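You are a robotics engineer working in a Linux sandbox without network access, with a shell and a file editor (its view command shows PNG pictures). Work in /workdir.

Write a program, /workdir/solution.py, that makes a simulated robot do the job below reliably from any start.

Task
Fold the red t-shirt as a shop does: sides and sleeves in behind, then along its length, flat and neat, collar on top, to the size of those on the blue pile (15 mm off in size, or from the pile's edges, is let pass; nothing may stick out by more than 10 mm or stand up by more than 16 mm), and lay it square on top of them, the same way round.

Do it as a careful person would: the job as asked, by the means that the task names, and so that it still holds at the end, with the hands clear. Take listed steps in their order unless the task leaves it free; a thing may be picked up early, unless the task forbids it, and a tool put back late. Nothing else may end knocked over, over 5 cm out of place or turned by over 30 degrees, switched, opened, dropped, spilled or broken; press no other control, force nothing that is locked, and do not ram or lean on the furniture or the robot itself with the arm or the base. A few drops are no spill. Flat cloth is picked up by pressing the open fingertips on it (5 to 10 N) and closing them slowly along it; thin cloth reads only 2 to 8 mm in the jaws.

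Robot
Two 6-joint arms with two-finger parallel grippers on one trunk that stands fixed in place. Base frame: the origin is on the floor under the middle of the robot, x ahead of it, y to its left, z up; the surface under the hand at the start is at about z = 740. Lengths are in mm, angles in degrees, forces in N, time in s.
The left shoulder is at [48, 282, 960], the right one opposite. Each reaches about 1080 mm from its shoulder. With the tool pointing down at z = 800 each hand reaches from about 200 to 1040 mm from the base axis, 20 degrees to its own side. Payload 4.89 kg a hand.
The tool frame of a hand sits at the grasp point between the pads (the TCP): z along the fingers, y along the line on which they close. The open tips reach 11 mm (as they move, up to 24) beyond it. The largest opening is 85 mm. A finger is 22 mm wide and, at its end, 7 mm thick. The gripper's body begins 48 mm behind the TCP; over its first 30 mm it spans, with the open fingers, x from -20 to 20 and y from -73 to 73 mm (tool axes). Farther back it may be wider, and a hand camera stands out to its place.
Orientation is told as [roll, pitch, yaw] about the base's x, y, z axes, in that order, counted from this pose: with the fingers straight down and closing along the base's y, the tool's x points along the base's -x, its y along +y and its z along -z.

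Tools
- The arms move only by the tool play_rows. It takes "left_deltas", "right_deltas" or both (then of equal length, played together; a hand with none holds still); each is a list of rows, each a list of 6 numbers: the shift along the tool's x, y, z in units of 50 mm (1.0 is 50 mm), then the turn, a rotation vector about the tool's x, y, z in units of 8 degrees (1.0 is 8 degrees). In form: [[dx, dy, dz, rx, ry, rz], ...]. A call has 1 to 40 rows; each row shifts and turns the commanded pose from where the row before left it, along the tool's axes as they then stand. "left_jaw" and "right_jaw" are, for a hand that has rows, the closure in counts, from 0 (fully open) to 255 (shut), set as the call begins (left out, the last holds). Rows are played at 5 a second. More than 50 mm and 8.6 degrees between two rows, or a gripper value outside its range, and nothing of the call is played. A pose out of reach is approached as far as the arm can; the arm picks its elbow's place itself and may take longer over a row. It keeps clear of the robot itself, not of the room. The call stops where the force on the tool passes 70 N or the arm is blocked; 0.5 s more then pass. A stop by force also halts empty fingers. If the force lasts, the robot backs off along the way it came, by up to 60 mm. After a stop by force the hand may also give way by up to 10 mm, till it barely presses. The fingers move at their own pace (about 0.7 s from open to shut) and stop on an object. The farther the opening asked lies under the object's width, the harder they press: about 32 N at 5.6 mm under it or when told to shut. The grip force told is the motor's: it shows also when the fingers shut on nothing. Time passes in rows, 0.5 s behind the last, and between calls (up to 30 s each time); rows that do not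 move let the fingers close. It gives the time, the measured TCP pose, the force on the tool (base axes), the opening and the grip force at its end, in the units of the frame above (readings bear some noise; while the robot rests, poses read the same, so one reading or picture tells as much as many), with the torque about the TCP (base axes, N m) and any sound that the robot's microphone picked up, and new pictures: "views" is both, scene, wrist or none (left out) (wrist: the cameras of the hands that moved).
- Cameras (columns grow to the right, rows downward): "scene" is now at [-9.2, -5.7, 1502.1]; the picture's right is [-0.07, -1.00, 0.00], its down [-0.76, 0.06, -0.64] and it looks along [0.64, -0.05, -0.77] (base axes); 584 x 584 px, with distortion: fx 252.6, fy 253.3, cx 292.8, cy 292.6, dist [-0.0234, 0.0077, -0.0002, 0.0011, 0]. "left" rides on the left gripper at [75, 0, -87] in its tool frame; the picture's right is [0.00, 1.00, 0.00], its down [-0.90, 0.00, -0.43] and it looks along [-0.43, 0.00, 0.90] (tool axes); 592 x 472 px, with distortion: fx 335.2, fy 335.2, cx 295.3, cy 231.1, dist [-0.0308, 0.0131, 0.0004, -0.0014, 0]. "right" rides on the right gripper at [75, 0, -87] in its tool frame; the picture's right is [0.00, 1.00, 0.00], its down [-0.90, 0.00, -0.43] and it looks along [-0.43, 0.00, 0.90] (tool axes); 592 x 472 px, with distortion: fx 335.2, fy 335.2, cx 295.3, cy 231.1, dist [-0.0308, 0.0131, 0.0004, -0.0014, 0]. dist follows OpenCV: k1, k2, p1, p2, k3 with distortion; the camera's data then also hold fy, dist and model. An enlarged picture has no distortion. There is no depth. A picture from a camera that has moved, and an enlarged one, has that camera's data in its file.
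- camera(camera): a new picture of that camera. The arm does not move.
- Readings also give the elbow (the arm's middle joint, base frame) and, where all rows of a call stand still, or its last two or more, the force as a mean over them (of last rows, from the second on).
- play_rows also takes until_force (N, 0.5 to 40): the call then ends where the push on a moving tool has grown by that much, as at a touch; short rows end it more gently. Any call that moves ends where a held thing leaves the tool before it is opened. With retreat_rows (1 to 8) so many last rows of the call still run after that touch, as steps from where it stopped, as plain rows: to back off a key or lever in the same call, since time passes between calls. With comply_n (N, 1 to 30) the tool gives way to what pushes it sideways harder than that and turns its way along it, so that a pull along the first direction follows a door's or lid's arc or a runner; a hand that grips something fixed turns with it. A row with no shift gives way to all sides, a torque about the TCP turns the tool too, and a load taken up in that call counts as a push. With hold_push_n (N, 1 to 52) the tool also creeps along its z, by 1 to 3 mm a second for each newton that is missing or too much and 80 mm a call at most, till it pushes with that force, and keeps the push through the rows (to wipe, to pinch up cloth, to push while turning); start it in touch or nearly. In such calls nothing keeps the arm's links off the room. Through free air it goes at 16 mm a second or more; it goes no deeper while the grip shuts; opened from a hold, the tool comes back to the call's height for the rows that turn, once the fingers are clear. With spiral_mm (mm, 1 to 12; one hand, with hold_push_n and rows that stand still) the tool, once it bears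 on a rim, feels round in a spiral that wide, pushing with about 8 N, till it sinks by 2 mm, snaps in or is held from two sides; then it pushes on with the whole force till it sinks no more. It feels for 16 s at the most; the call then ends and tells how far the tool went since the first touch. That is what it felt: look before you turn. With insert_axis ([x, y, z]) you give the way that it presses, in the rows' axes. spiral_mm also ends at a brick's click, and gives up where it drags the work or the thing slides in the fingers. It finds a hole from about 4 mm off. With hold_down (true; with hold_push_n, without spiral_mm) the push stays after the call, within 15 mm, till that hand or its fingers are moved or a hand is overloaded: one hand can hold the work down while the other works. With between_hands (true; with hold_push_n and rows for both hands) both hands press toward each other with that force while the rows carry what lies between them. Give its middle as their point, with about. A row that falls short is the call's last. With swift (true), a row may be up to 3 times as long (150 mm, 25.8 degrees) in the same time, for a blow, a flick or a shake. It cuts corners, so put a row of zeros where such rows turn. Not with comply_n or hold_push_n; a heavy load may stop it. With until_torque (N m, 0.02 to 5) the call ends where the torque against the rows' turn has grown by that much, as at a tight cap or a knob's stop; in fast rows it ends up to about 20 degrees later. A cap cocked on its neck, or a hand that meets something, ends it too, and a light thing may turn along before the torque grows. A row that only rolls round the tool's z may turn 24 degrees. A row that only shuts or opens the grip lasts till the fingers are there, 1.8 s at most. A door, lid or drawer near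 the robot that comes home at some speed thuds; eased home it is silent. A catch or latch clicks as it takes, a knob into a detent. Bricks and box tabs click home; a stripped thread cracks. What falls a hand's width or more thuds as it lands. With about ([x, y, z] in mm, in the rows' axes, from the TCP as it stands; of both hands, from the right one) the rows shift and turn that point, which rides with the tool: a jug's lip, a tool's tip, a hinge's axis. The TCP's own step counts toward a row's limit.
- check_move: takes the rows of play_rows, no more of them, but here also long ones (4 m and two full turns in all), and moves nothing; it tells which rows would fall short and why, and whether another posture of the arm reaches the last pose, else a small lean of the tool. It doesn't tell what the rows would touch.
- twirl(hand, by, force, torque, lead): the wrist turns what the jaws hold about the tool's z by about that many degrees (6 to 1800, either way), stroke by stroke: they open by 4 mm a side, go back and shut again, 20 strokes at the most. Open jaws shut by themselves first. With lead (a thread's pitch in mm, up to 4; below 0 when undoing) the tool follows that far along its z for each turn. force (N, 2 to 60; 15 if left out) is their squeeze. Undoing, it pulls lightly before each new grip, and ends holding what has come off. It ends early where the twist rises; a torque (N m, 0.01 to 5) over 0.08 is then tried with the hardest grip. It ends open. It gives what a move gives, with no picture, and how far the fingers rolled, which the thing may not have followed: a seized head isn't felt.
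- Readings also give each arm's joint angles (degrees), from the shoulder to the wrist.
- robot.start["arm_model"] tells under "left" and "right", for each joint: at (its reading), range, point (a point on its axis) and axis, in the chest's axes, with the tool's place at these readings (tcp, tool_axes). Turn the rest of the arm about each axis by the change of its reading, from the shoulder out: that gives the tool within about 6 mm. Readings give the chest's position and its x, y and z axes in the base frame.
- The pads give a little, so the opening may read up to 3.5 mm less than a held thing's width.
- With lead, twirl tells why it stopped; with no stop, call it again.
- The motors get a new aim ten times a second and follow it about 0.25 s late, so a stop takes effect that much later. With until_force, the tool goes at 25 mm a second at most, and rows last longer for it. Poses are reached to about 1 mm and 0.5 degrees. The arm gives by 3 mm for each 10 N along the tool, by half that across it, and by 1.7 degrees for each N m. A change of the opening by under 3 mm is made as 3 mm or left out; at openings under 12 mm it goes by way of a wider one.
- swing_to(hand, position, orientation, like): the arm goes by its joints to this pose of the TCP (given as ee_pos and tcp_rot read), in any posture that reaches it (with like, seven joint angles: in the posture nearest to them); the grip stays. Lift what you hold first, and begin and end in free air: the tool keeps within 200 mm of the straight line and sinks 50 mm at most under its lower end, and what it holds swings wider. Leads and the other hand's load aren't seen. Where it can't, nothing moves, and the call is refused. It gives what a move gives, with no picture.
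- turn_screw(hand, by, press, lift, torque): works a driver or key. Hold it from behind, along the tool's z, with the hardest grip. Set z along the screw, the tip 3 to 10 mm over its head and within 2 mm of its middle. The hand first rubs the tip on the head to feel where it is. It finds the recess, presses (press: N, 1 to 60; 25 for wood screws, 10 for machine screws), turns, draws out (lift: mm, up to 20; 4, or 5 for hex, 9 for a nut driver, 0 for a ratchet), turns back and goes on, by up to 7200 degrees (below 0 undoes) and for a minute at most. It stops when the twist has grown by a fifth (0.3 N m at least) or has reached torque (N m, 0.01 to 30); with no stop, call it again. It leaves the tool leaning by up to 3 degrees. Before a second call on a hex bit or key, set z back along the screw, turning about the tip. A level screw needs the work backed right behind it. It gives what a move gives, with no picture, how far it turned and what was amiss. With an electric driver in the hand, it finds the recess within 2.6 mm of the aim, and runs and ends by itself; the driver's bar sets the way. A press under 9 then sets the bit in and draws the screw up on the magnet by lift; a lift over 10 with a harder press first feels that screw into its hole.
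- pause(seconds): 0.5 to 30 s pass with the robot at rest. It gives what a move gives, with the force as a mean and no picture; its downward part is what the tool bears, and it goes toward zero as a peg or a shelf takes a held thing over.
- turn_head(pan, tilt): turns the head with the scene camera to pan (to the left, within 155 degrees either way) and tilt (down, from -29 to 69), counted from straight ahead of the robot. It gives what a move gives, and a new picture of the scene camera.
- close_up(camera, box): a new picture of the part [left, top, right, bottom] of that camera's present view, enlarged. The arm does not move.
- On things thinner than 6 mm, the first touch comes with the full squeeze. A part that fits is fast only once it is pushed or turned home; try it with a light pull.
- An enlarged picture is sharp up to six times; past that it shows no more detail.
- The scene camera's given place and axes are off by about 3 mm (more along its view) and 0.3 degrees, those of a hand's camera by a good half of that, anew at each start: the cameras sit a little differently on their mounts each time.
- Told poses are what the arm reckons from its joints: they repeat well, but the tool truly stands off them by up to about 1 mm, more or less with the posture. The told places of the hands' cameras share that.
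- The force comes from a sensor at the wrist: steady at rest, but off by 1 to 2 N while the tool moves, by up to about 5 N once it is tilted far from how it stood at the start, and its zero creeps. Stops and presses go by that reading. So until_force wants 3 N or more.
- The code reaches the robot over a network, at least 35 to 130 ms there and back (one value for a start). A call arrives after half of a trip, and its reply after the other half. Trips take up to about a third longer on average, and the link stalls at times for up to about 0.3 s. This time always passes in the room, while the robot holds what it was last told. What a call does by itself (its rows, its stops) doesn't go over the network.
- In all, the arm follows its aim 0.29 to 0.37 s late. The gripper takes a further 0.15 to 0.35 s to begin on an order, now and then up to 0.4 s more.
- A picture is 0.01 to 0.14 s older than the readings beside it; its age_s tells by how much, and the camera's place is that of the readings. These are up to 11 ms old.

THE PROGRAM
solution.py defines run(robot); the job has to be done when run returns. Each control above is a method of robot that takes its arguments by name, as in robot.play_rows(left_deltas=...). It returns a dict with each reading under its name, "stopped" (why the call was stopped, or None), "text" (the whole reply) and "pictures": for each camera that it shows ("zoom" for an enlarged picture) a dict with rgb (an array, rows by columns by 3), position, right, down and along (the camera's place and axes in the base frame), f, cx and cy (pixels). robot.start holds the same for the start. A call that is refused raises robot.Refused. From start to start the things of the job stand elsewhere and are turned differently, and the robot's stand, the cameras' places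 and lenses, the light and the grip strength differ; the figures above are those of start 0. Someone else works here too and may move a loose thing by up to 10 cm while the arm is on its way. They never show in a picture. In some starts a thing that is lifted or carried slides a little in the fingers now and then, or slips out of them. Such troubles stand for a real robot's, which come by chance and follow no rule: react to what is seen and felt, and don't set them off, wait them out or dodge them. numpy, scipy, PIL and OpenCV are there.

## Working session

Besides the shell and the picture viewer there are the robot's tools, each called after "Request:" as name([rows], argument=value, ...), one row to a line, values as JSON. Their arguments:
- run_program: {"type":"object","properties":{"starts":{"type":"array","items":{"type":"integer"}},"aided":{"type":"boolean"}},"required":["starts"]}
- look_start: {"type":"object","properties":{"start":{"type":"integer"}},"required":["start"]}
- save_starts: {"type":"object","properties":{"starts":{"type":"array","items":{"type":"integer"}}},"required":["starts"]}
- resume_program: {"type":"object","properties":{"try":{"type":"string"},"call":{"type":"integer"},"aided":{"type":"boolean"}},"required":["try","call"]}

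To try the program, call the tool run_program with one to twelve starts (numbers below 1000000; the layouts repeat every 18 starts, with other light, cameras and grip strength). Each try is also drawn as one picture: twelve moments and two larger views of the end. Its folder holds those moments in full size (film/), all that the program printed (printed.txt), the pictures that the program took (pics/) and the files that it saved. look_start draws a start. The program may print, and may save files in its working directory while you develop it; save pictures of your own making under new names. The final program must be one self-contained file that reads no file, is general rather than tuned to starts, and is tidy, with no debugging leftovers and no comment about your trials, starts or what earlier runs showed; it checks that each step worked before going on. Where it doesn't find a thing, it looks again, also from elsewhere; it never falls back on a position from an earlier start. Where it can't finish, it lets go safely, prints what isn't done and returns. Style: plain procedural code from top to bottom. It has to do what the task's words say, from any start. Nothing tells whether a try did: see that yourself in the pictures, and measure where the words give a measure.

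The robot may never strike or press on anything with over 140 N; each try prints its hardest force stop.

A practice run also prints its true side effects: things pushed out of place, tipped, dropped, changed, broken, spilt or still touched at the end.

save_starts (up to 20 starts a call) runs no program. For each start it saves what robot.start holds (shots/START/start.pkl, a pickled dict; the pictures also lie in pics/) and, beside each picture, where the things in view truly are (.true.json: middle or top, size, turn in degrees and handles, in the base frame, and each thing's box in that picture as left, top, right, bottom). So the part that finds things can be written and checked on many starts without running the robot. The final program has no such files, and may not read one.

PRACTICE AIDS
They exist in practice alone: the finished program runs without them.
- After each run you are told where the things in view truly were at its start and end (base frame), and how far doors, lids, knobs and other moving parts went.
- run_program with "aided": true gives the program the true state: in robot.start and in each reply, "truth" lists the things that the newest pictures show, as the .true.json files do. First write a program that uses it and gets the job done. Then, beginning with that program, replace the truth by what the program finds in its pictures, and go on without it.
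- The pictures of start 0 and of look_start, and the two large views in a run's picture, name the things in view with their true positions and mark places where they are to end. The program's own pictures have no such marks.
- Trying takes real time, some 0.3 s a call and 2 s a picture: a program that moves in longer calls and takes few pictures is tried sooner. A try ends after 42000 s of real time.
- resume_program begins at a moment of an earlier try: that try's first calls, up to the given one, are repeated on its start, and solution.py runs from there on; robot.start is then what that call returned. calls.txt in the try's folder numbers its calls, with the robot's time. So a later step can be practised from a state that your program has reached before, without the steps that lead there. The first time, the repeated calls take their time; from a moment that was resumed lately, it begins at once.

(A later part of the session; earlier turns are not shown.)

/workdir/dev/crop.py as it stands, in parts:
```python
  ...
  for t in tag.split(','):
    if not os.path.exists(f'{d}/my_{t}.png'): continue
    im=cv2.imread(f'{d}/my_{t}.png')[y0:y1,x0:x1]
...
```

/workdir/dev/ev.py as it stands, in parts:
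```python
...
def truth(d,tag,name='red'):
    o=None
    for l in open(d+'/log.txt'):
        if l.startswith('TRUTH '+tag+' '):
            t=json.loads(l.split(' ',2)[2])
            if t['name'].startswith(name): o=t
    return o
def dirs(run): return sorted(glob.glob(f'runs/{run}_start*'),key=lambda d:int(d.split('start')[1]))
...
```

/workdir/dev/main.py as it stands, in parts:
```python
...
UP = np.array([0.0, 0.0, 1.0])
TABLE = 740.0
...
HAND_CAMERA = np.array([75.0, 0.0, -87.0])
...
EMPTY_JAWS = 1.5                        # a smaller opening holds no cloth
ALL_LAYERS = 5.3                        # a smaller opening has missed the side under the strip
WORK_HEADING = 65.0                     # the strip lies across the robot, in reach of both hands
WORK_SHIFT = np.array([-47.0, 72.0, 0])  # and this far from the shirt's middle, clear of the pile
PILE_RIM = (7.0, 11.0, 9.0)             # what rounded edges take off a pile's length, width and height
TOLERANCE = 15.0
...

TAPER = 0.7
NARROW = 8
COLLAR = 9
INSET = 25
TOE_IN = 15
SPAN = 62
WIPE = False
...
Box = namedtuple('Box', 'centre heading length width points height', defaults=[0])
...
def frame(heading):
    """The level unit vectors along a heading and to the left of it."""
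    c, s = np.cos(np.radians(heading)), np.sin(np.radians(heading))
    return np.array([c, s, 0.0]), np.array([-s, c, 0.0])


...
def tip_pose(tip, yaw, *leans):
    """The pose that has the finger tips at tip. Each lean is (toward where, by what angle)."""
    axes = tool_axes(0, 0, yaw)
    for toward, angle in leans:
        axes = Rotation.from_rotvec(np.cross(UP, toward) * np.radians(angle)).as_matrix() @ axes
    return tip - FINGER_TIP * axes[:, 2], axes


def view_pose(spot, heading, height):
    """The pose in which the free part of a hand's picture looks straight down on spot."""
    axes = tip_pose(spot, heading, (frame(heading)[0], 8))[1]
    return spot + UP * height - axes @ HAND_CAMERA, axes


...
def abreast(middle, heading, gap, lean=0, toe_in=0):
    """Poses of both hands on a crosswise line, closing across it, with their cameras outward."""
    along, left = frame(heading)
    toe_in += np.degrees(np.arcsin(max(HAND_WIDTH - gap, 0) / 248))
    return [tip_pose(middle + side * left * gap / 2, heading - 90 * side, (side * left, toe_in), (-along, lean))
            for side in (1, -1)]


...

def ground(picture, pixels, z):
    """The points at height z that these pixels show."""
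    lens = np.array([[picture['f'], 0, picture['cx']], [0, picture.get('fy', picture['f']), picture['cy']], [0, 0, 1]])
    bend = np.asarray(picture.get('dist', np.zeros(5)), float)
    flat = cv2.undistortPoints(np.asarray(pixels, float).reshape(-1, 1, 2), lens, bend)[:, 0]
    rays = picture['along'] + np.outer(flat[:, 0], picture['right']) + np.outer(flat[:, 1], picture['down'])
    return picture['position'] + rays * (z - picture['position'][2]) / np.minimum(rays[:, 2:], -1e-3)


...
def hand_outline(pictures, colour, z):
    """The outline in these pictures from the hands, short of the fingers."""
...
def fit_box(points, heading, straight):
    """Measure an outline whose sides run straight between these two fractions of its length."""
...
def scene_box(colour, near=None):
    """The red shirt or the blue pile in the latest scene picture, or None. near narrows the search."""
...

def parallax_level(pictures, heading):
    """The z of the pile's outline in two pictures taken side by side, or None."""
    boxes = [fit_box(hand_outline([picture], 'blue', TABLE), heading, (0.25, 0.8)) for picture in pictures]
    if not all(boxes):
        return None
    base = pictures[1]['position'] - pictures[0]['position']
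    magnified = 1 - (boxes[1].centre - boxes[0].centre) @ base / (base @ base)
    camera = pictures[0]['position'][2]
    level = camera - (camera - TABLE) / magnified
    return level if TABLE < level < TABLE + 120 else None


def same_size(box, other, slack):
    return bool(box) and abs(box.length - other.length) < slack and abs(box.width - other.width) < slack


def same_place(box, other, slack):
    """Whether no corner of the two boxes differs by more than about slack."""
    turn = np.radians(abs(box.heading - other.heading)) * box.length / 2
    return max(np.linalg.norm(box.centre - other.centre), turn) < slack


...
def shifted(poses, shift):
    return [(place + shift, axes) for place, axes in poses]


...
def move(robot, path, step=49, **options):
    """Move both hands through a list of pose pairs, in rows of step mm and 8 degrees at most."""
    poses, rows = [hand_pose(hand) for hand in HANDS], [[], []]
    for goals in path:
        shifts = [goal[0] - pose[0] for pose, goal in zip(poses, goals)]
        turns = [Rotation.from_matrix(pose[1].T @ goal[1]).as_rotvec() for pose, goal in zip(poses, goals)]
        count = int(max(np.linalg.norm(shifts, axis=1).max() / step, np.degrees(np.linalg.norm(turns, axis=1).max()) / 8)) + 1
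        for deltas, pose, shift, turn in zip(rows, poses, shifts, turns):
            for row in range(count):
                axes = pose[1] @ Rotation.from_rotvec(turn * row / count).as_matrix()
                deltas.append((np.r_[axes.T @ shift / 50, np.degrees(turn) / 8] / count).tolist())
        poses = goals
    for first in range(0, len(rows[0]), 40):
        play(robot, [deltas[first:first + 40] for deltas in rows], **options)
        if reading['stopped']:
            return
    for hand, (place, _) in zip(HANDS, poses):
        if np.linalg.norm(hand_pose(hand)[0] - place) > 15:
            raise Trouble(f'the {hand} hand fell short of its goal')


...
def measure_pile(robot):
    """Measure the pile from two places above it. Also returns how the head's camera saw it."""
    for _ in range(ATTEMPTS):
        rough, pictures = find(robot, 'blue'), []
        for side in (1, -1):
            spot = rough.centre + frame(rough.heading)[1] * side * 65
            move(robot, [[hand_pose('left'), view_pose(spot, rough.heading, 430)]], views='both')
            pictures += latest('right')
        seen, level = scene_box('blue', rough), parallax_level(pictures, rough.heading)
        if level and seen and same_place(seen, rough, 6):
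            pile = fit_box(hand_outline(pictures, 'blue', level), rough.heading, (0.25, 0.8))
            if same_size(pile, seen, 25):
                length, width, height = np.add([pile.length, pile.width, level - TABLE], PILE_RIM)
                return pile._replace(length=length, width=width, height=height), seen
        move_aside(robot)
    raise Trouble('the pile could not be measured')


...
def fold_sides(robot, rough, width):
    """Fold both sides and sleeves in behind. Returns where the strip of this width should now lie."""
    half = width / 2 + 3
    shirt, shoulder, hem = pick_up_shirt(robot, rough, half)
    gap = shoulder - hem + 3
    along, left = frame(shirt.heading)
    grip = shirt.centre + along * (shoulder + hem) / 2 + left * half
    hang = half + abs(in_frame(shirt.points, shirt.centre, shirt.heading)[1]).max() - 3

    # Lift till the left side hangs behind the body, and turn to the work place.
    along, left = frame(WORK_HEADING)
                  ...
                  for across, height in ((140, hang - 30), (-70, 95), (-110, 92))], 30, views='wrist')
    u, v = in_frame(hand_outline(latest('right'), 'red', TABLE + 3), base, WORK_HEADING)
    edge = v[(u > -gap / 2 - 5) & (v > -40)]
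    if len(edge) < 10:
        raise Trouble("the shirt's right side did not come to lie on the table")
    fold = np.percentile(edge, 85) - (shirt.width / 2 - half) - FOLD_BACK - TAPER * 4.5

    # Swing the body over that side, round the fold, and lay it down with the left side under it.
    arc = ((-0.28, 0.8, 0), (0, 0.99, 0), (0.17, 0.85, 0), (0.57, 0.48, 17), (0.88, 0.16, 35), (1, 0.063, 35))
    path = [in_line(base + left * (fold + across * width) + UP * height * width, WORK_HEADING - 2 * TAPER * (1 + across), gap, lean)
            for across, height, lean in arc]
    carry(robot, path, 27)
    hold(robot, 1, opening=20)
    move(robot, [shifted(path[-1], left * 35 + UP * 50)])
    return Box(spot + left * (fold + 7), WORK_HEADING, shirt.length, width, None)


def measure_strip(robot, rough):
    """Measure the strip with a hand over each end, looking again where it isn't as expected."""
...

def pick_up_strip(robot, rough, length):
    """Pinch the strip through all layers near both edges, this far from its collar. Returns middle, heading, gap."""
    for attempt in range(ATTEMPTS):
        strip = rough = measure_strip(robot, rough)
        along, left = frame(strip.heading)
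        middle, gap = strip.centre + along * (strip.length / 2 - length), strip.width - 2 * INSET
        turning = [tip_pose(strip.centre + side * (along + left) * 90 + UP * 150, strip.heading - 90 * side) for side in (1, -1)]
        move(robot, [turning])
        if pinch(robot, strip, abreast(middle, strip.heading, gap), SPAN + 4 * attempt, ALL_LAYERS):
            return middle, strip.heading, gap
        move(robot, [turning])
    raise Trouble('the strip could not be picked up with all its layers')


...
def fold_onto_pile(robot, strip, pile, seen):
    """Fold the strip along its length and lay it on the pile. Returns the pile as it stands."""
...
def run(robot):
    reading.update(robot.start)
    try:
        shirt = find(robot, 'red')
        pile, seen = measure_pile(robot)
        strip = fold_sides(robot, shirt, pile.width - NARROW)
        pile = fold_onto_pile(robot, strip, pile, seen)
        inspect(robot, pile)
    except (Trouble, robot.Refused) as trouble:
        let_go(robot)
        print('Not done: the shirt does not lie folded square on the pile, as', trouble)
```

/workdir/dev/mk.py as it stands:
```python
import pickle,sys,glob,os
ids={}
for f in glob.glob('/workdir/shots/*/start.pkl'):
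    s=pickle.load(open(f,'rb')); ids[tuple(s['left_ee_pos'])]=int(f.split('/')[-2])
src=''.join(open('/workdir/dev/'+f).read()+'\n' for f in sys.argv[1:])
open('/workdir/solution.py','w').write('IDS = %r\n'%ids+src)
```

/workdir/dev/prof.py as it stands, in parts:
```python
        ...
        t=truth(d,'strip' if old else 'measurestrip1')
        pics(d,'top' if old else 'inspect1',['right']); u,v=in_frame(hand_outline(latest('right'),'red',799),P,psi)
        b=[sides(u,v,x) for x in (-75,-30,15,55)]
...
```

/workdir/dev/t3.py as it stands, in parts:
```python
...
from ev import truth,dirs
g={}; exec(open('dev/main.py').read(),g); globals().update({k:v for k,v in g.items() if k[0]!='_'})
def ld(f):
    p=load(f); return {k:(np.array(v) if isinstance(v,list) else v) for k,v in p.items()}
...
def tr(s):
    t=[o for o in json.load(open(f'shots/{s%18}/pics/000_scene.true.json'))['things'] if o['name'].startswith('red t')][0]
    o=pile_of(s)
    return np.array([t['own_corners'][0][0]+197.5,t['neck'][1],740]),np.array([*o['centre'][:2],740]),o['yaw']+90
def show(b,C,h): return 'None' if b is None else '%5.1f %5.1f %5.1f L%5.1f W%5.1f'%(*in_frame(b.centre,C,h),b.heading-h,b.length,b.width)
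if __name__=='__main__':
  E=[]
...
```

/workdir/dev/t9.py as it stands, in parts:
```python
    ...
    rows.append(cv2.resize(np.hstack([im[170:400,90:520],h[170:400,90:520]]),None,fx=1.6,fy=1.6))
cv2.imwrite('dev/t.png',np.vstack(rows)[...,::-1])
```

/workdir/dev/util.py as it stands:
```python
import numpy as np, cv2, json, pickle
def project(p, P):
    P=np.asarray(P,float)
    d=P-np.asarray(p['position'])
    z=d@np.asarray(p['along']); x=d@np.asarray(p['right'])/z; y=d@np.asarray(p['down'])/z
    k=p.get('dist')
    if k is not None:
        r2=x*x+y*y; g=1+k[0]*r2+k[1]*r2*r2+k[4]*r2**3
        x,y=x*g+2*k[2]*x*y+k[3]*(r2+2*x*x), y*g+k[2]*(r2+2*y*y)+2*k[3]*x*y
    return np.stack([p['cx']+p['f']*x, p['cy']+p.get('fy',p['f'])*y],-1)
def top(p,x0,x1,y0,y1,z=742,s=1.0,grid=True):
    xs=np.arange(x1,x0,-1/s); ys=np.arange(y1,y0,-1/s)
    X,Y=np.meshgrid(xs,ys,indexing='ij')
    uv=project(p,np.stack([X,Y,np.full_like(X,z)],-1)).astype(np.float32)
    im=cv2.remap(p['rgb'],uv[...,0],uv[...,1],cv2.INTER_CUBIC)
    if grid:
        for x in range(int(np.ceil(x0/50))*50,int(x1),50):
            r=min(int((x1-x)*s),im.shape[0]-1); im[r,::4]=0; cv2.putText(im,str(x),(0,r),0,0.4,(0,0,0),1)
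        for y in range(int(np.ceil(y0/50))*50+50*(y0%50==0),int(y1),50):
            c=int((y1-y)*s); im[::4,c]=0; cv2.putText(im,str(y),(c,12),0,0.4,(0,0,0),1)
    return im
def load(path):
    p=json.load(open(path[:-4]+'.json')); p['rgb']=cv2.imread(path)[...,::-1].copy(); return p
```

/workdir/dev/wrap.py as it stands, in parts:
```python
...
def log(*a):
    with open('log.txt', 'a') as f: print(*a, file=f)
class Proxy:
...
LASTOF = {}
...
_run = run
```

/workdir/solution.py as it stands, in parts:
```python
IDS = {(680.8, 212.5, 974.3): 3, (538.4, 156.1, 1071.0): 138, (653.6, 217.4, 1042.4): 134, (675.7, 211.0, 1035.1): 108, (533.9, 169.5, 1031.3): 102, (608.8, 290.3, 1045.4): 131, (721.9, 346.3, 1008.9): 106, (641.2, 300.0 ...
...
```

View /workdir/dev/m1.png

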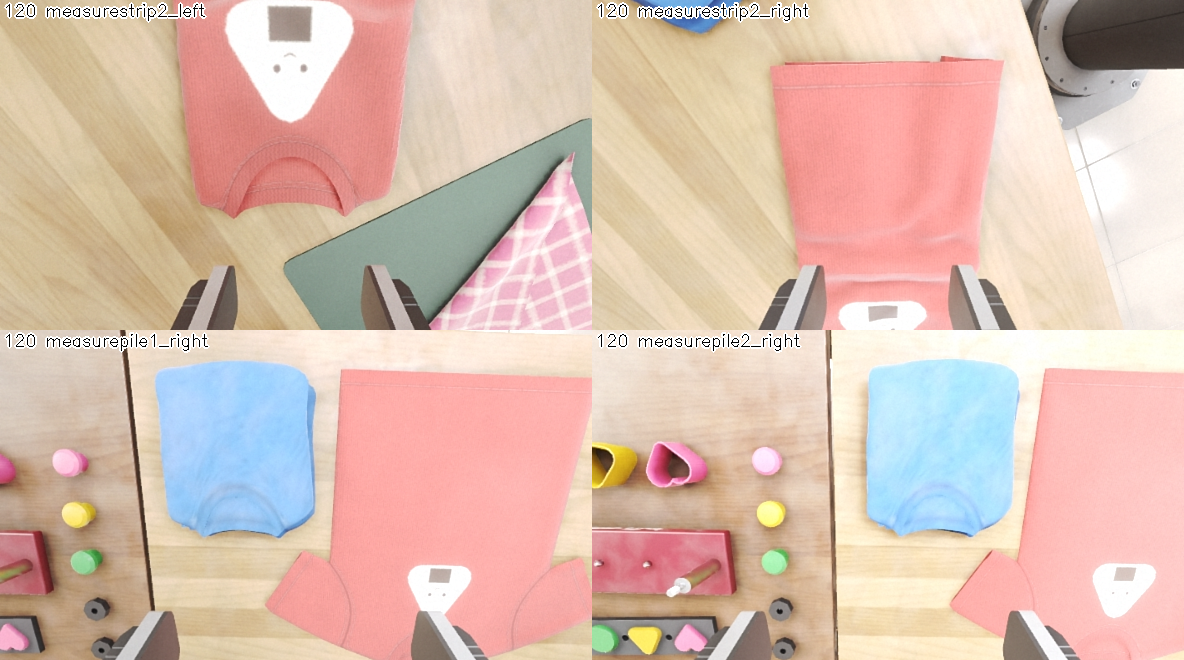

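```bash
cd /workdir; for d in runs/009_start*; do echo -n "$(grep variant $d/log.txt) "; grep "^pinch  " $d/log.txt | grep -o " o[0-9]\.[0-9]" | tr '\n' ' '; echo; done
cat > dev/t14.py <<'E'
from t3 import *
def tex(p,s1,s2):
    g=p['rgb'].astype(np.float32)@np.float32([.5,.4,.1]); 
    return cv2.GaussianBlur(g,(0,0),s1)-cv2.GaussianBlur(g,(0,0),s2)
for d in dirs('009'):
    s=int(d.split('start')[1]); C,P,psi=tr(s)
    ps=[ld(f'{d}/my_measurepile{k}_right.png') for k in (1,2)]
    A,B=frame(psi); a,b=np.mgrid[-65:75:1.,-55:55:1.]
    o=[]
    for s1,s2 in ((1,4),(1.5,6)):
        T=[tex(p,s1,s2) for p in ps]; zs=np.arange(745,840,.5); sc=[]
        for z in zs:
            Q=P*[1,1,0]+a[...,None]*A+b[...,None]*B+UP*z
            w=[]
            for p,t in zip(ps,T):
                uv=project(p,Q).astype(np.float32); w.append(cv2.remap(t,uv[...,0],uv[...,1],cv2.INTER_LINEAR).ravel())
            sc.append(np.corrcoef(*w)[0,1])
        sc=np.array(sc); z=zs[sc.argmax()]; o.append('%.1f c%.2f next %.2f'%(z,sc.max(),sc[abs(zs-z)>20].max()))
    print(s,o)
E
python3 dev/t14.py
```

```text
variant 112 (0.7, 62, 25, 15, 1)  o5.6  o5.6  o3.1  o5.3  o7.1  o6.5  o7.1  o6.5 
variant 113 (0.7, 55, 25, 15, 0)  o4.0  o4.4  o4.0  o4.4  o7.6  o6.8  o7.2  o6.8 
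variant 114 (0.7, 48, 25, 15, 1)  o3.6  o3.6  o3.6  o3.6  o7.6  o7.6  o7.6  o7.1 
variant 115 (0.7, 55, 18, 10, 1)  o3.1  o3.9  o3.1  o3.6  o7.5  o7.5  o7.3  o6.8 
variant 116 (0.7, 55, 32, 15, 1)  o3.1  o3.5  o3.1  o3.5  o6.6  o7.0  o6.6  o7.0 
variant 117 (0.7, 48, 32, 20, 0)  o3.2  o3.6  o3.2  o3.6  o7.2  o7.2  o7.2  o6.8 
variant 118 (1.1, 62, 32, 10, 0)  o3.2  o4.3  o3.2  o4.3  o6.8  o6.5  o6.8  o6.5 
variant 119 (1.1, 55, 25, 20, 1)  o3.2  o3.2  o3.2  o3.2  o6.8  o7.1  o6.8  o6.8 
variant 120 (1.1, 48, 18, 15, 0)  o3.3  o3.3  o3.0  o3.3  o5.9  o5.2 
variant 121 (0.3, 48, 25, 10, 0)  o4.0  o5.2  o4.0  o4.8  o7.6  o6.8  o7.6  o6.5 
variant 122 (0.3, 55, 38, 20, 1)  o3.1  o3.1  o3.1  o3.1  o6.6  o6.2  o6.6  o6.2 
variant 123 (0.3, 62, 18, 15, 1)  o3.2  o3.6  o3.2  o3.6  o7.2  o6.8  o7.2  o6.8 
112 ['767.5 c0.91 next 0.16', '767.5 c0.94 next 0.29']
113 ['775.5 c0.74 next 0.21', '776.0 c0.86 next 0.30']
114 ['773.5 c0.79 next 0.12', '773.5 c0.89 next 0.24']
115 ['778.5 c0.85 next 0.12', '778.5 c0.91 next 0.29']
116 ['768.5 c0.80 next 0.15', '769.0 c0.89 next 0.29']
117 ['775.5 c0.88 next 0.17', '775.5 c0.93 next 0.27']
118 ['775.5 c0.77 next 0.14', '776.0 c0.86 next 0.27']
119 ['769.5 c0.91 next 0.18', '769.5 c0.94 next 0.30']
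120 ['775.0 c0.85 next 0.14', '775.0 c0.91 next 0.26']
121 ['774.0 c0.90 next 0.15', '774.5 c0.94 next 0.33']
122 ['776.0 c0.89 next 0.17', '776.5 c0.93 next 0.27']
123 ['774.0 c0.88 next 0.12', '774.0 c0.94 next 0.38']
```

```bash
cd /workdir; cat > dev/t14.py <<'E'
from t3 import *
def tex(p,s1,s2):
    g=p['rgb'].astype(np.float32)@np.float32([.5,.4,.1]); 
    return cv2.GaussianBlur(g,(0,0),s1)-cv2.GaussianBlur(g,(0,0),s2)
def sweep(ps,T,Q0,zs):
    sc=[]
    for z in zs:
        w=[]
        for p,t in zip(ps,T):
            uv=project(p,Q0+UP*z).astype(np.float32); w.append(cv2.remap(t,uv[...,0],uv[...,1],cv2.INTER_LINEAR).ravel())
        sc.append(np.corrcoef(*w)[0,1])
    sc=np.array(sc); return zs[sc.argmax()],sc.max()
for d in dirs('009'):
    s=int(d.split('start')[1]); C,P,psi=tr(s)
    ps=[ld(f'{d}/my_measurepile{k}_right.png') for k in (1,2)]
    A,B=frame(psi); T=[tex(p,1.2,5) for p in ps]
    def reg(a0,a1,b0,b1):
        a,b=np.mgrid[a0:a1:1.,b0:b1:1.]; return P*[1,1,0]+a[...,None]*A+b[...,None]*B
    zs=np.arange(720,800,.5)
    r=[sweep(ps,T,reg(*x),zs) for x in ((-65,75,-55,55),(-70,-20,-55,55),(20,70,-55,55),(125,175,-70,70),(-170,-125,-70,70),(-90,90,125,200))]
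    print(s,' '.join('%.1f(%.2f)'%x for x in r),'age',[p.get('age_s') for p in ps], 'h %.1f'%(r[0][0]-r[3][0]))
E
python3 dev/t14.py; cat runs/009_start112/my_measurepile2_right.json; grep measurepile runs/009_start11[25]/log.txt | grep -v TRUTH | cut -c1-250
```

```text
112 767.5(0.93) 769.0(0.94) 767.0(0.95) 733.5(0.91) 776.5(nan) 731.5(0.89) age [0.079, 0.078] h 34.0
113 775.5(0.81) 778.5(0.71) 775.0(0.86) 739.5(0.87) 769.0(nan) 742.0(0.87) age [0.02, 0.031] h 36.0
114 773.5(0.85) 776.5(0.82) 772.5(0.88) 741.0(0.80) 756.5(0.69) 741.0(0.89) age [0.03, 0.024] h 32.5
115 778.5(0.89) 780.0(0.86) 777.5(0.92) 743.5(0.85) 790.0(nan) 743.0(0.89) age [0.026, 0.044] h 35.0
116 768.5(0.85) 771.0(0.82) 768.0(0.88) 736.5(0.84) 774.0(nan) 732.0(0.88) age [0.128, 0.134] h 32.0
117 775.5(0.91) 777.0(0.89) 775.0(0.93) 738.0(0.97) 786.0(nan) 740.5(0.94) age [0.026, 0.055] h 37.5
118 776.0(0.81) 779.5(0.87) 775.0(0.81) 748.5(0.72) 770.0(nan) 743.0(0.76) age [0.137, 0.123] h 27.5
119 769.5(0.93) 771.0(0.94) 769.0(0.94) 737.0(0.88) 782.0(nan) 735.5(0.94) age [0.113, 0.135] h 32.5
120 775.0(0.89) 777.5(0.89) 774.5(0.91) 743.5(0.78) 769.5(nan) 752.0(0.86) age [0.038, 0.042] h 31.5
121 774.0(0.92) 776.5(0.95) 774.0(0.93) 739.0(0.81) 759.0(nan) 741.0(0.96) age [0.027, 0.047] h 35.0
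122 776.5(0.91) 778.5(0.93) 775.5(0.93) 745.0(0.89) 753.5(nan) 744.5(0.85) age [0.029, 0.029] h 31.5
123 774.0(0.91) 775.5(0.92) 773.5(0.92) 747.0(0.96) 745.5(nan) 737.5(0.90) age [0.074, 0.078] h 27.0
{"position": [538.3, -299.8, 1169.4], "right": [-0.0349, 0.9993, 0.0068], "down": [0.9529, 0.0312, 0.3018], "along": [0.3015, 0.017, -0.9534], "f": 335.2, "cx": 295.3, "cy": 231.1, "fy": 335.2, "dist": [-0.0308, 0.0131, 0.0004, -0.0014, 0.0], "model": "radial", "age_s": 0.078}runs/009_start112/log.txt:measurepile1   t=1.8 real=9 stop=None l [519.5, 210.8, 1024.4] [0.0, 0.0, 0.0] F[0.0, -0.1, -0.1] o85.2 | r [596.1, -165.9, 1073.4] [-0.3, 8.1, 2.1] F[-0.4, -0.5, 0.1] o85.2
runs/009_start112/log.txt:measurepile2   t=3.3 real=16 stop=None l [519.4, 210.0, 1024.4] [-0.1, 0.0, 0.0] F[-0.1, -0.1, 0.0] o85.2 | r [600.1, -297.2, 1072.9] [0.5, 7.9, 2.1] F[-0.3, -1.1, 0.3] o85.2
runs/009_start115/log.txt:measurepile1   t=1.9 real=12 stop=None l [709.2, 363.4, 1020.7] [0.0, 0.0, 0.0] F[-0.5, 0.5, -0.3] o85.3 | r [656.1, -160.0, 1073.1] [-0.3, 8.1, 4.6] F[0.6, -0.1, -0.9] o85.3
runs/009_start115/log.txt:measurepile2   t=3.5 real=19 stop=None l [709.3, 362.9, 1020.8] [0.0, 0.0, 0.0] F[0.1, -0.1, -0.5] o85.3 | r [666.4, -290.0, 1073.2] [0.4, 8.0, 4.1] F[0.0, 0.2, -0.4] o85.3
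numpy/lib/_function_base_impl.py:3065: RuntimeWarning: invalid value encountered in divide
  c /= stddev[:, None]
numpy/lib/_function_base_impl.py:3066: RuntimeWarning: invalid value encountered in divide
  c /= stddev[None, :]
```

```bash
cd /workdir; cat > dev/hmap.py <<'E'
# hmap.py run tagA tagB : dense height maps above the pile's top
from t3 import *
def tex(p,s1,s2):
    g=np.log(p['rgb'].astype(np.float32)+10)@np.float32([.3,.4,.3])
    return cv2.GaussianBlur(g,(0,0),s1)-cv2.GaussianBlur(g,(0,0),s2)
def hmap(ps,P,psi,zs,win=6,R=115):
    A,B=frame(psi); a,b=np.mgrid[R:-R:-1.,R:-R:-1.]; Q=P*[1,1,0]+a[...,None]*A+b[...,None]*B
    T=[tex(p,.6,3) for p in ps]; S=[]; G=lambda x:cv2.GaussianBlur(x,(0,0),win)
    for z in zs:
        w=[]
        for p,t in zip(ps,T):
            uv=project(p,Q+UP*z).astype(np.float32); w.append(cv2.remap(t,uv[...,0],uv[...,1],cv2.INTER_LINEAR))
        S.append(np.mean([G(w[0]*x)/np.sqrt(G(w[0]**2)*G(x**2)+1e-14) for x in w[1:]],0))
    S=np.array(S); return zs[S.argmax(0)],S.max(0)
if __name__=='__main__':
  run=sys.argv[1]; ims=[]
  for d in dirs(run):
    s=int(d.split('start')[1]); C,P,psi=tr(s)
    try: ps=[ld(f'{d}/my_{t}.png') for t in sys.argv[2:]]
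    except FileNotFoundError: continue
    z,c=hmap(ps,P,psi,np.arange(772,825,1.)); t=truth(d,'inspect1')
    im=cv2.applyColorMap(np.clip((z-781)*255/40,0,255).astype(np.uint8),cv2.COLORMAP_JET); im[c<.3]=0
    im=cv2.resize(im,None,fx=1.5,fy=1.5,interpolation=cv2.INTER_NEAREST)
    cv2.rectangle(im,(int(25*1.5),int(15.5*1.5)),(int(205*1.5),int(214.5*1.5)),(255,255,255),1)
    k=np.zeros_like(z,bool); k[25:205,35:195]=1; k&=c>.3
    cv2.putText(im,'%d top %d med %.0f'%(s,t['top_z']-781,np.median(z[k])-781),(3,16),0,0.55,(255,255,255),2); ims.append(im)
  while len(ims)%4: ims.append(ims[0]*0)
  out=np.vstack([np.hstack(ims[i:i+4]) for i in range(0,len(ims),4)])
  bar=cv2.applyColorMap(np.tile(np.linspace(0,255,out.shape[1]).astype(np.uint8),(20,1)),cv2.COLORMAP_JET)
  for h in range(0,40,5): cv2.putText(bar,str(h),(h*out.shape[1]//40,15),0,.5,(255,255,255),2)
  cv2.imwrite('dev/t.png',np.vstack([out,bar]))
E
python3 dev/hmap.py 009 inspect1_right side_right
```

```text
(no output)
```

View /workdir/dev/t.png

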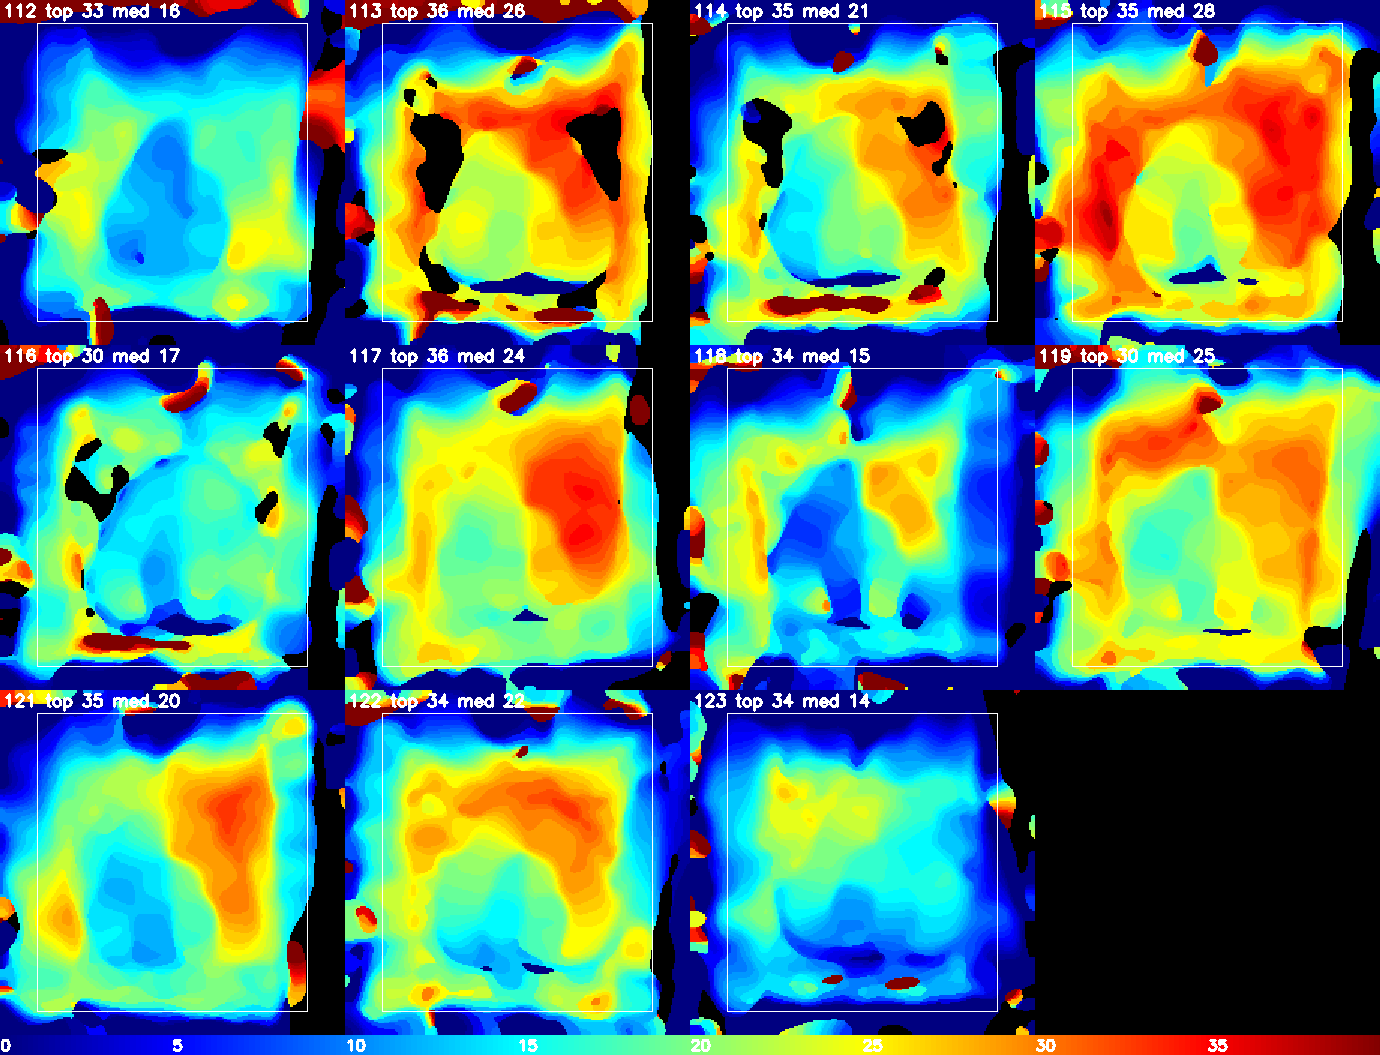

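```bash
cd /workdir; python3 - <<'E'
s=open('dev/main.py').read()
def rep(a,b):
    global s
    assert s.count(a)==1,(a,s.count(a))
    s=s.replace(a,b)
rep('''PILE_RIM = (7.0, 11.0, 9.0)             # what rounded edges take off a pile's length, width and height''',
    '''PILE_RIM = (7.0, 11.0, 5.0)             # what a pile's soft outline lacks in length, width and height''')
rep('''def ground(picture, pixels, z):
    """The points at height z that these pixels show."""
    lens = np.array([[picture['f'], 0, picture['cx']], [0, picture.get('fy', picture['f']), picture['cy']], [0, 0, 1]])
    bend = np.asarray(picture.get('dist', np.zeros(5)), float)
    flat = cv2.undistortPoints(np.asarray(pixels, float).reshape(-1, 1, 2), lens, bend)[:, 0]
''','''def lens(picture):
    matrix = [[picture['f'], 0, picture['cx']], [0, picture.get('fy', picture['f']), picture['cy']], [0, 0, 1]]
    return np.array(matrix), np.array(picture.get('dist', np.zeros(5)), float)


def ground(picture, pixels, z):
    """The points at height z that these pixels show."""
    flat = cv2.undistortPoints(np.asarray(pixels, float).reshape(-1, 1, 2), *lens(picture))[:, 0]
''')
a=s.index('def parallax_level'); b=s.index('def same_size')
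s=s[:a]+'''def grain_at(picture, points):
    """The fine pattern that a picture shows at these points."""
    grey = picture['rgb'].mean(axis=2)
    grain = ndimage.gaussian_filter(grey, 1.4) - ndimage.gaussian_filter(grey, 6)
    rays = (points - picture['position']) @ np.transpose([picture['right'], picture['down'], picture['along']])
    pixels = cv2.projectPoints(rays.reshape(-1, 3), np.zeros(3), np.zeros(3), *lens(picture))[0][:, 0]
    return ndimage.map_coordinates(grain, pixels.T[::-1], order=1).reshape(points.shape[:-1])


def height_of(box, pictures):
    """The height at which the cloth on top of a box coincides in two pictures, or None."""
    grid = np.moveaxis(np.mgrid[-51:52:3, -51:52:3, 0:120], 0, -1)
    first, second = (grain_at(picture, box.centre + grid).reshape(-1, 120) for picture in pictures)
    match = (first * second).sum(axis=0) / (np.linalg.norm(first, axis=0) * np.linalg.norm(second, axis=0) + 1e-6)
    return match.argmax() if match.max() > 0.45 else None


'''+s[b:]
rep('''        seen, level = scene_box('blue', rough), parallax_level(pictures, rough.heading)
        if level and seen and same_place(seen, rough, 6):
            pile = fit_box(hand_outline(pictures, 'blue', level), rough.heading, (0.25, 0.8))
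            if same_size(pile, seen, 25):
                length, width, height = np.add([pile.length, pile.width, level - TABLE], PILE_RIM)
''','''        seen, height = scene_box('blue', rough), height_of(rough, pictures)
        if height and seen and same_place(seen, rough, 6):
            pile = fit_box(hand_outline(pictures, 'blue', TABLE + height - 4), rough.heading, (0.25, 0.8))
            if same_size(pile, seen, 25):
                length, width, height = np.add([pile.length, pile.width, height], PILE_RIM)
''')
rep('''        poses = goals
    for first''','''        poses = goals
    if 'views' in options:
        rows = [deltas + [[0.0] * 6] * 2 for deltas in rows]    # the arms settle before a picture
    for first''')
rep('''    arc = ((-0.28, 0.8, 0), (0, 0.99, 0), (0.17, 0.85, 0), (0.57, 0.48, 17), (0.88, 0.16, 35), (1, 0.063, 35))
''','''    arc = ARC
''')
rep('''TAPER = 0.7
''','''TAPER = 0
ARC = ((-0.28, 0.8, 0), (0, 0.99, 0), (0.17, 0.85, 0), (0.57, 0.48, 17), (0.88, 0.16, 35), (1, 0.063, 35))
CREASE = None
HALF = 3
''')
rep("half = width / 2 + 3","half = width / 2 + HALF")
rep('''def pick_up_strip(''','''def turning(strip):
    """Where the hands pass between standing in line over the strip and standing abreast."""
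    along, left = frame(strip.heading)
    return [tip_pose(strip.centre + side * (along + left) * 90 + UP * 150, strip.heading - 90 * side) for side in (1, -1)]


def crease(robot, strip):
    """Press both folds flat, spot by spot."""
    along = frame(strip.heading)[0]
    first, count, depth = CREASE
    spots = [first + 80 * (k // 2) + 20 * (k % 2) for k in range(count)]
    poses = [abreast(strip.centre + along * (strip.length / 2 - spot), strip.heading, strip.width - 8) for spot in spots]
    move(robot, [turning(strip), shifted(poses[0], UP * 50)], opening=33)
    for pose in poses:
        move(robot, [shifted(pose, UP * 30), shifted(pose, UP * 8), shifted(pose, UP * depth)], 25)
        move(robot, [shifted(pose, UP * 30)])
    move(robot, [shifted(poses[-1], UP * 90), turning(strip)])


def pick_up_strip(''')
rep('''        turning = [tip_pose(strip.centre + side * (along + left) * 90 + UP * 150, strip.heading - 90 * side) for side in (1, -1)]
        move(robot, [turning])
''','''        move(robot, [turning(strip)])
''')
rep('''        move(robot, [turning])
    raise''','''        move(robot, [turning(strip)])
    raise''')
rep('''        pile = fold_onto_pile(robot''','''        if CREASE:
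            crease(robot, measure_strip(robot, strip))
        pile = fold_onto_pile(robot''')
rep("ALL_LAYERS = 5.3 ","ALL_LAYERS = 4.9 ")
open('dev/main.py','w').write(s)
E
cat > dev/t15.py <<'E'
from t3 import *
import time
for d in dirs(sys.argv[1]):
    s=int(d.split('start')[1]); C,P,psi=tr(s)
    ps=[ld(f'{d}/my_measurepile{k}_right.png') for k in (1,2)]
    t=time.time(); h=height_of(Box(P,psi,199,180,None),ps); t=time.time()-t
    print(s,h,'%.1fs'%t,' | '.join(show(fit_box(hand_outline(x,'blue',772),psi,(.25,.8)),P,psi) for x in (ps[:1],ps[1:],ps)))
E
python3 dev/t15.py 009
```

```text
112 29 0.2s  -1.5   0.3  -0.2 L190.4 W171.6 |  -0.8  -5.8   0.9 L191.9 W165.6 |  -1.0  -3.1   0.2 L191.4 W166.1
113 38 0.1s  -5.3   1.5  -0.4 L192.1 W173.4 |  -4.9  -1.6   0.3 L192.9 W166.9 |  -5.0  -0.1   0.1 L192.8 W170.1
114 36 0.1s  -2.9   2.4   0.1 L190.8 W172.4 |  -2.5  -1.6   0.5 L191.4 W165.9 |  -2.7   0.4   0.0 L191.2 W169.0
115 40 0.1s  -0.3   0.6  -0.8 L193.5 W174.5 |  -0.2  -1.6   0.2 L194.3 W167.5 |  -0.3  -0.3  -0.4 L194.1 W171.3
116 31 0.1s  -1.7   3.1  -1.1 L191.9 W172.0 |  -0.6  -2.7   0.5 L193.1 W166.3 |  -0.9  -0.1  -0.4 L192.4 W167.6
117 37 0.1s  -1.0  -0.4  -0.1 L192.6 W173.2 |  -1.0  -3.8   1.2 L193.9 W166.8 |  -0.9  -1.7   0.6 L193.3 W170.9
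118 38 0.1s  -3.5   1.8  -0.5 L192.0 W172.9 |  -2.0  -1.7   0.5 L193.0 W167.1 |  -2.6   0.2  -0.1 L193.4 W170.0
119 31 0.2s  -1.8   3.2  -1.0 L193.4 W174.1 |  -1.8  -2.3   0.2 L194.5 W168.1 |  -1.7   0.5  -0.5 L194.4 W169.9
120 37 0.1s  -1.3   1.1  -0.5 L191.6 W172.5 |  -0.7  -2.2   0.7 L192.6 W167.0 |  -1.0  -0.5  -0.0 L192.3 W169.7
121 36 0.1s  -2.2   0.6  -0.6 L192.1 W173.5 |  -1.5  -2.9   0.1 L192.5 W167.4 |  -1.8  -1.1  -0.4 L192.5 W170.8
122 38 0.1s  -0.9   1.4  -1.0 L192.5 W172.9 |  -0.4  -1.8   0.3 L193.0 W166.6 |  -0.7  -0.0  -0.5 L192.7 W170.1
123 36 0.1s   0.6  -0.1   0.0 L190.0 W171.5 |   1.6  -4.2   1.4 L190.3 W164.7 |   0.9  -1.6   0.6 L190.6 W169.0
```

```bash
cd /workdir; sed -i "s/PILE_RIM = (7.0, 11.0, 5.0)/PILE_RIM = (7.0, 10.5, 3.0)/; s/TABLE + height - 4)/TABLE + height - 6)/" dev/main.py
cat > dev/v10.py <<'E'
ARCS = dict(A=((-0.28,0.8,0),(0,0.92,0),(0.175,0.785,0),(0.58,0.436,17),(0.872,0.145,35),(1,0.064,35)), D=ARC)
# arc, crease, span, inset, toe
VAR = {124: ('A',None,62,28,16), 125: ('A',None,55,32,20), 126: ('D',None,62,32,20), 127: ('A',None,62,32,24),
       128: ('A',(50,4,0),62,28,16), 129: ('D',(50,4,0),62,28,16), 130: ('A',(50,6,-3),55,32,20), 131: ('D',(50,6,-3),62,32,20),
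       132: ('A',(50,8,0),62,28,16), 133: ('D',(50,8,0),62,28,16), 134: ('A',(50,8,-3),55,32,20), 135: ('D',(50,8,-3),62,32,20)}
_height_of = height_of
def height_of(box, pictures):
    z = _height_of(box, pictures); log('HEIGHT', z); return 38
def side_view(robot, pile, tag):
    A, B = frame(pile.heading); P = pile.centre + UP * pile.height
    R = tip_pose(P, pile.heading - 90, (B, 45))[1]
    robot.tag = tag
    move(robot, [[(P + B * 330 + UP * 150 - R @ HAND_CAMERA, R), view_pose(pile.centre - B * 80, pile.heading, pile.height + 400)]], views='wrist')
    robot.tag = None
def run(robot):
    global ARC, CREASE, HALF, SPAN, INSET, TOE_IN, WIPE, NARROW
    sid = IDS[tuple(robot.start['left_ee_pos'])]
    arc, CREASE, SPAN, INSET, TOE_IN = VAR.get(sid, VAR[124]); ARC = ARCS[arc]; HALF = dict(A=5, D=3)[arc]; WIPE = True
    NARROW = 10 if CREASE else 8
    log('variant', sid, str(VAR.get(sid)).replace(' ', '').replace("'", ''))
    robot = Proxy(robot)
    _run(robot)
    try:
        if 'inspect' in robot.count: side_view(robot, LASTOF['follow_pile'], 'side')
    except Exception as e: log('dev', e)
E
python3 dev/mk.py main.py wrap.py v10.py; python3 dev/fake.py 124 125 126 127 128 129 130 131 132 133 134 135 | grep -v Done
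```

```text
124 calls 30 time 54 []
125 calls 30 time 52 []
126 calls 30 time 52 []
127 calls 30 time 52 ['call 23 err 99 clr 33 box/box']
128 calls 41 time 69 ['call 17 err 229 clr 46 link/w2', 'call 18 err 216 clr 47 link/w2', 'call 19 err 216 clr 47 link/w2', 'call 20 err 96 clr 44 box/w2', 'call 21 err 96 clr 44 box/w2', 'call 29 err 0 clr 10 w3/w2', 'call 30 err 0 clr 10 w3/w2', 'call 33 err 0 clr 10 w3/w2']
129 calls 41 time 69 ['call 29 err 0 clr 10 w3/w2', 'call 30 err 0 clr 9 w3/w2', 'call 33 err 0 clr 10 w3/w2']
130 calls 45 time 73 ['call 17 err 183 clr 52 box/w2', 'call 18 err 170 clr 50 box/w2', 'call 19 err 170 clr 51 box/w2']
131 calls 45 time 73 []
132 calls 49 time 77 ['call 37 err 0 clr 8 w3/w2', 'call 38 err 0 clr 8 w3/w2', 'call 41 err 0 clr 8 w3/w2']
133 calls 49 time 77 ['call 17 err 411 clr 57 link/w2', 'call 18 err 391 clr 56 link/w2', 'call 19 err 392 clr 56 link/w2', 'call 20 err 294 clr 48 link/w2', 'call 21 err 294 clr 48 link/w2', 'call 22 err 194 clr 49 box/w2']
134 calls 49 time 76 ['call 17 err 232 clr 46 link/w2', 'call 18 err 220 clr 46 link/w2', 'call 19 err 220 clr 46 link/w2', 'call 20 err 102 clr 43 box/w2', 'call 21 err 102 clr 43 box/w2']
135 calls 49 time 79 []
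```

```bash
cd /workdir; python3 - <<'E'
s=open('dev/main.py').read()
a=s.index('def crease('); b=s.index('def pick_up_strip')
s=s[:a]+'''def crease(robot, strip):
    """Press both folds flat, spot by spot."""
    along, left = frame(strip.heading)
    spots, depth = CREASE
    for side in (1, -1):
        edge = strip.centre + along * strip.length / 2 + left * side * (strip.width / 2 - 4)
        poses = [[tip_pose(edge - along * (spot + behind), strip.heading - 90) for behind in (0, 170)] for spot in spots[::side]]
        move(robot, [shifted(poses[0], UP * 60)], opening=33)
        for pose in poses:
            move(robot, [shifted(pose, UP * 30), shifted(pose, UP * 8), shifted(pose, UP * depth)], 25)
            move(robot, [shifted(pose, UP * 30)])
        move(robot, [shifted(poses[-1], UP * 60)])


'''+s[b:]
open('dev/main.py','w').write(s)
s=open('dev/v10.py').read()
a=s.index('VAR = '); b=s.index('_height_of =')
s=s[:a]+'''S2, S4 = (55, 135), (50, 70, 130, 150)
VAR = {124: ('A',None,62,28,16), 125: ('A',None,55,32,20), 126: ('D',None,62,32,20), 127: ('A',None,62,32,18),
       128: ('A',(S2,0),62,28,16), 129: ('D',(S2,0),62,28,16), 130: ('A',(S2,-4),55,32,20), 131: ('D',(S2,-4),62,32,20),
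       132: ('A',(S4,0),62,28,16), 133: ('D',(S4,0),62,28,16), 134: ('A',(S4,-4),55,32,20), 135: ('D',(S4,-4),62,32,20)}
'''+s[b:]
open('dev/v10.py','w').write(s)
E
python3 dev/mk.py main.py wrap.py v10.py; python3 dev/fake.py 124 125 126 127 128 129 130 131 132 133 134 135 | grep -v Done; cat dev/kin.py | head -60
```

```text
124 calls 30 time 54 []
125 calls 30 time 52 []
126 calls 30 time 52 []
127 calls 30 time 52 []
128 calls 43 time 70 ['call 31 err 0 clr 10 w3/w2', 'call 32 err 0 clr 10 w3/w2', 'call 35 err 0 clr 10 w3/w2']
129 calls 43 time 70 ['call 31 err 0 clr 9 w3/w2', 'call 32 err 0 clr 10 w3/w2', 'call 35 err 0 clr 10 w3/w2']
130 calls 43 time 70 []
131 calls 43 time 70 []
132 calls 51 time 76 ['call 39 err 0 clr 8 w3/w2', 'call 40 err 0 clr 8 w3/w2', 'call 43 err 0 clr 8 w3/w2']
133 calls 51 time 77 []
134 calls 51 time 76 []
135 calls 51 time 78 []
import numpy as np, pickle
from scipy.spatial.transform import Rotation as Rot
M = pickle.load(open('/workdir/shots/0/start.pkl','rb'))['arm_model']
CH = np.array([0,0,960.])
DOWN = np.diag([-1., 1., -1.])
def axes(roll=0, pitch=0, yaw=0):
    return Rot.from_euler('xyz', [roll, pitch, yaw], degrees=True).as_matrix() @ DOWN
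J=[0,1,3,4,5,6]
def fk(h,q):
    m=M[h]; R=np.eye(3); t=np.zeros(3); pts=[]; axs=[]
    for j,a in zip(J,q):
        p=np.array(m['point'][j]); ax=np.array(m['axis'][j]); ax=ax/np.linalg.norm(ax)
        pts.append(R@p+t+CH); axs.append(R@ax)
        Rj=Rot.from_rotvec(ax*np.radians(a-m['at'][j])).as_matrix()
        t=R@(p-Rj@p)+t; R=R@Rj
    return R@np.array(m['tcp'])+t+CH, R@np.array(m['tool_axes']).T, np.array(pts), np.array(axs)
def ik(h,p,R,q=None):
    q=np.array([M[h]['at'][j] for j in J]) if q is None else np.array(q,float)
    lo=np.array([M[h]['range'][j][0] for j in J]); hi=np.array([M[h]['range'][j][1] for j in J])
    for it in range(120):
        P,Q,pts,axs=fk(h,q)
        e=np.r_[np.asarray(p)-P,300*Rot.from_matrix(R@Q.T).as_rotvec()]
        n=np.linalg.norm(e)
        if n<0.3: break
        if n>80: e*=80/n
        Jm=np.r_[np.cross(axs,P-pts).T,300*axs.T]
        q=np.clip(q+np.degrees(Jm.T@np.linalg.solve(Jm@Jm.T+100*np.eye(6),e)),lo,hi)
    return q,n
def spheres(h,q):
    P,Q,pts,axs=fk(h,q); out=[]
    def cap(a,b,r,nm):
        for f in np.linspace(0,1,max(2,int(np.linalg.norm(b-a)/15))): out.append((*(a+(b-a)*f),r)); names.append(nm)
    names=[]
    u=lambda v:v/np.linalg.norm(v)
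    inw=u(pts[4]-pts[3])
    cap(pts[1],pts[2]+inw*131,62,'upper'); cap(pts[2]-inw*10,pts[2]+inw*160,62,'elbow')
    cap(pts[2],pts[3],45,'fore'); cap(pts[3]-inw*25,pts[4],45,'w1')
    cap(pts[4]-u(pts[5]-pts[4])*25,pts[5],45,'w2'); z=Q[:,2]; x=Q[:,0]; y=Q[:,1]
    cap(pts[5]-z*25,P-z*95,43,'w3'); cap(P-z*95,P+z*10,14,'fing')
    cap(P-z*65-y*45,P-z*65+y*45,22,'link')
    cap(P-z*95+x*78,P-z*110+x*30,18,'cam'); cap(P-z*120-x*34,P-z*100-x*34,20,'box')
    return np.array(out),names
def clearance(ql,qr):
    a,na=spheres('left',ql); b,nb=spheres('right',qr)
    D=np.linalg.norm(a[:,None,:3]-b[None,:,:3],axis=-1)-a[:,None,3]-b[None,:,3]
    i,j=np.unravel_index(D.argmin(),D.shape)
    return D[i,j],na[i],nb[j]
def test(pl,Rl,pr,Rr):
    ql,el=ik('left',pl,Rl); qr,er=ik('right',pr,Rr)
    c=clearance(ql,qr)
    return 'eL %.0f eR %.0f elb %.0f %.0f clr %.0f %s/%s'%(el,er,ql[2],qr[2],*c)
```

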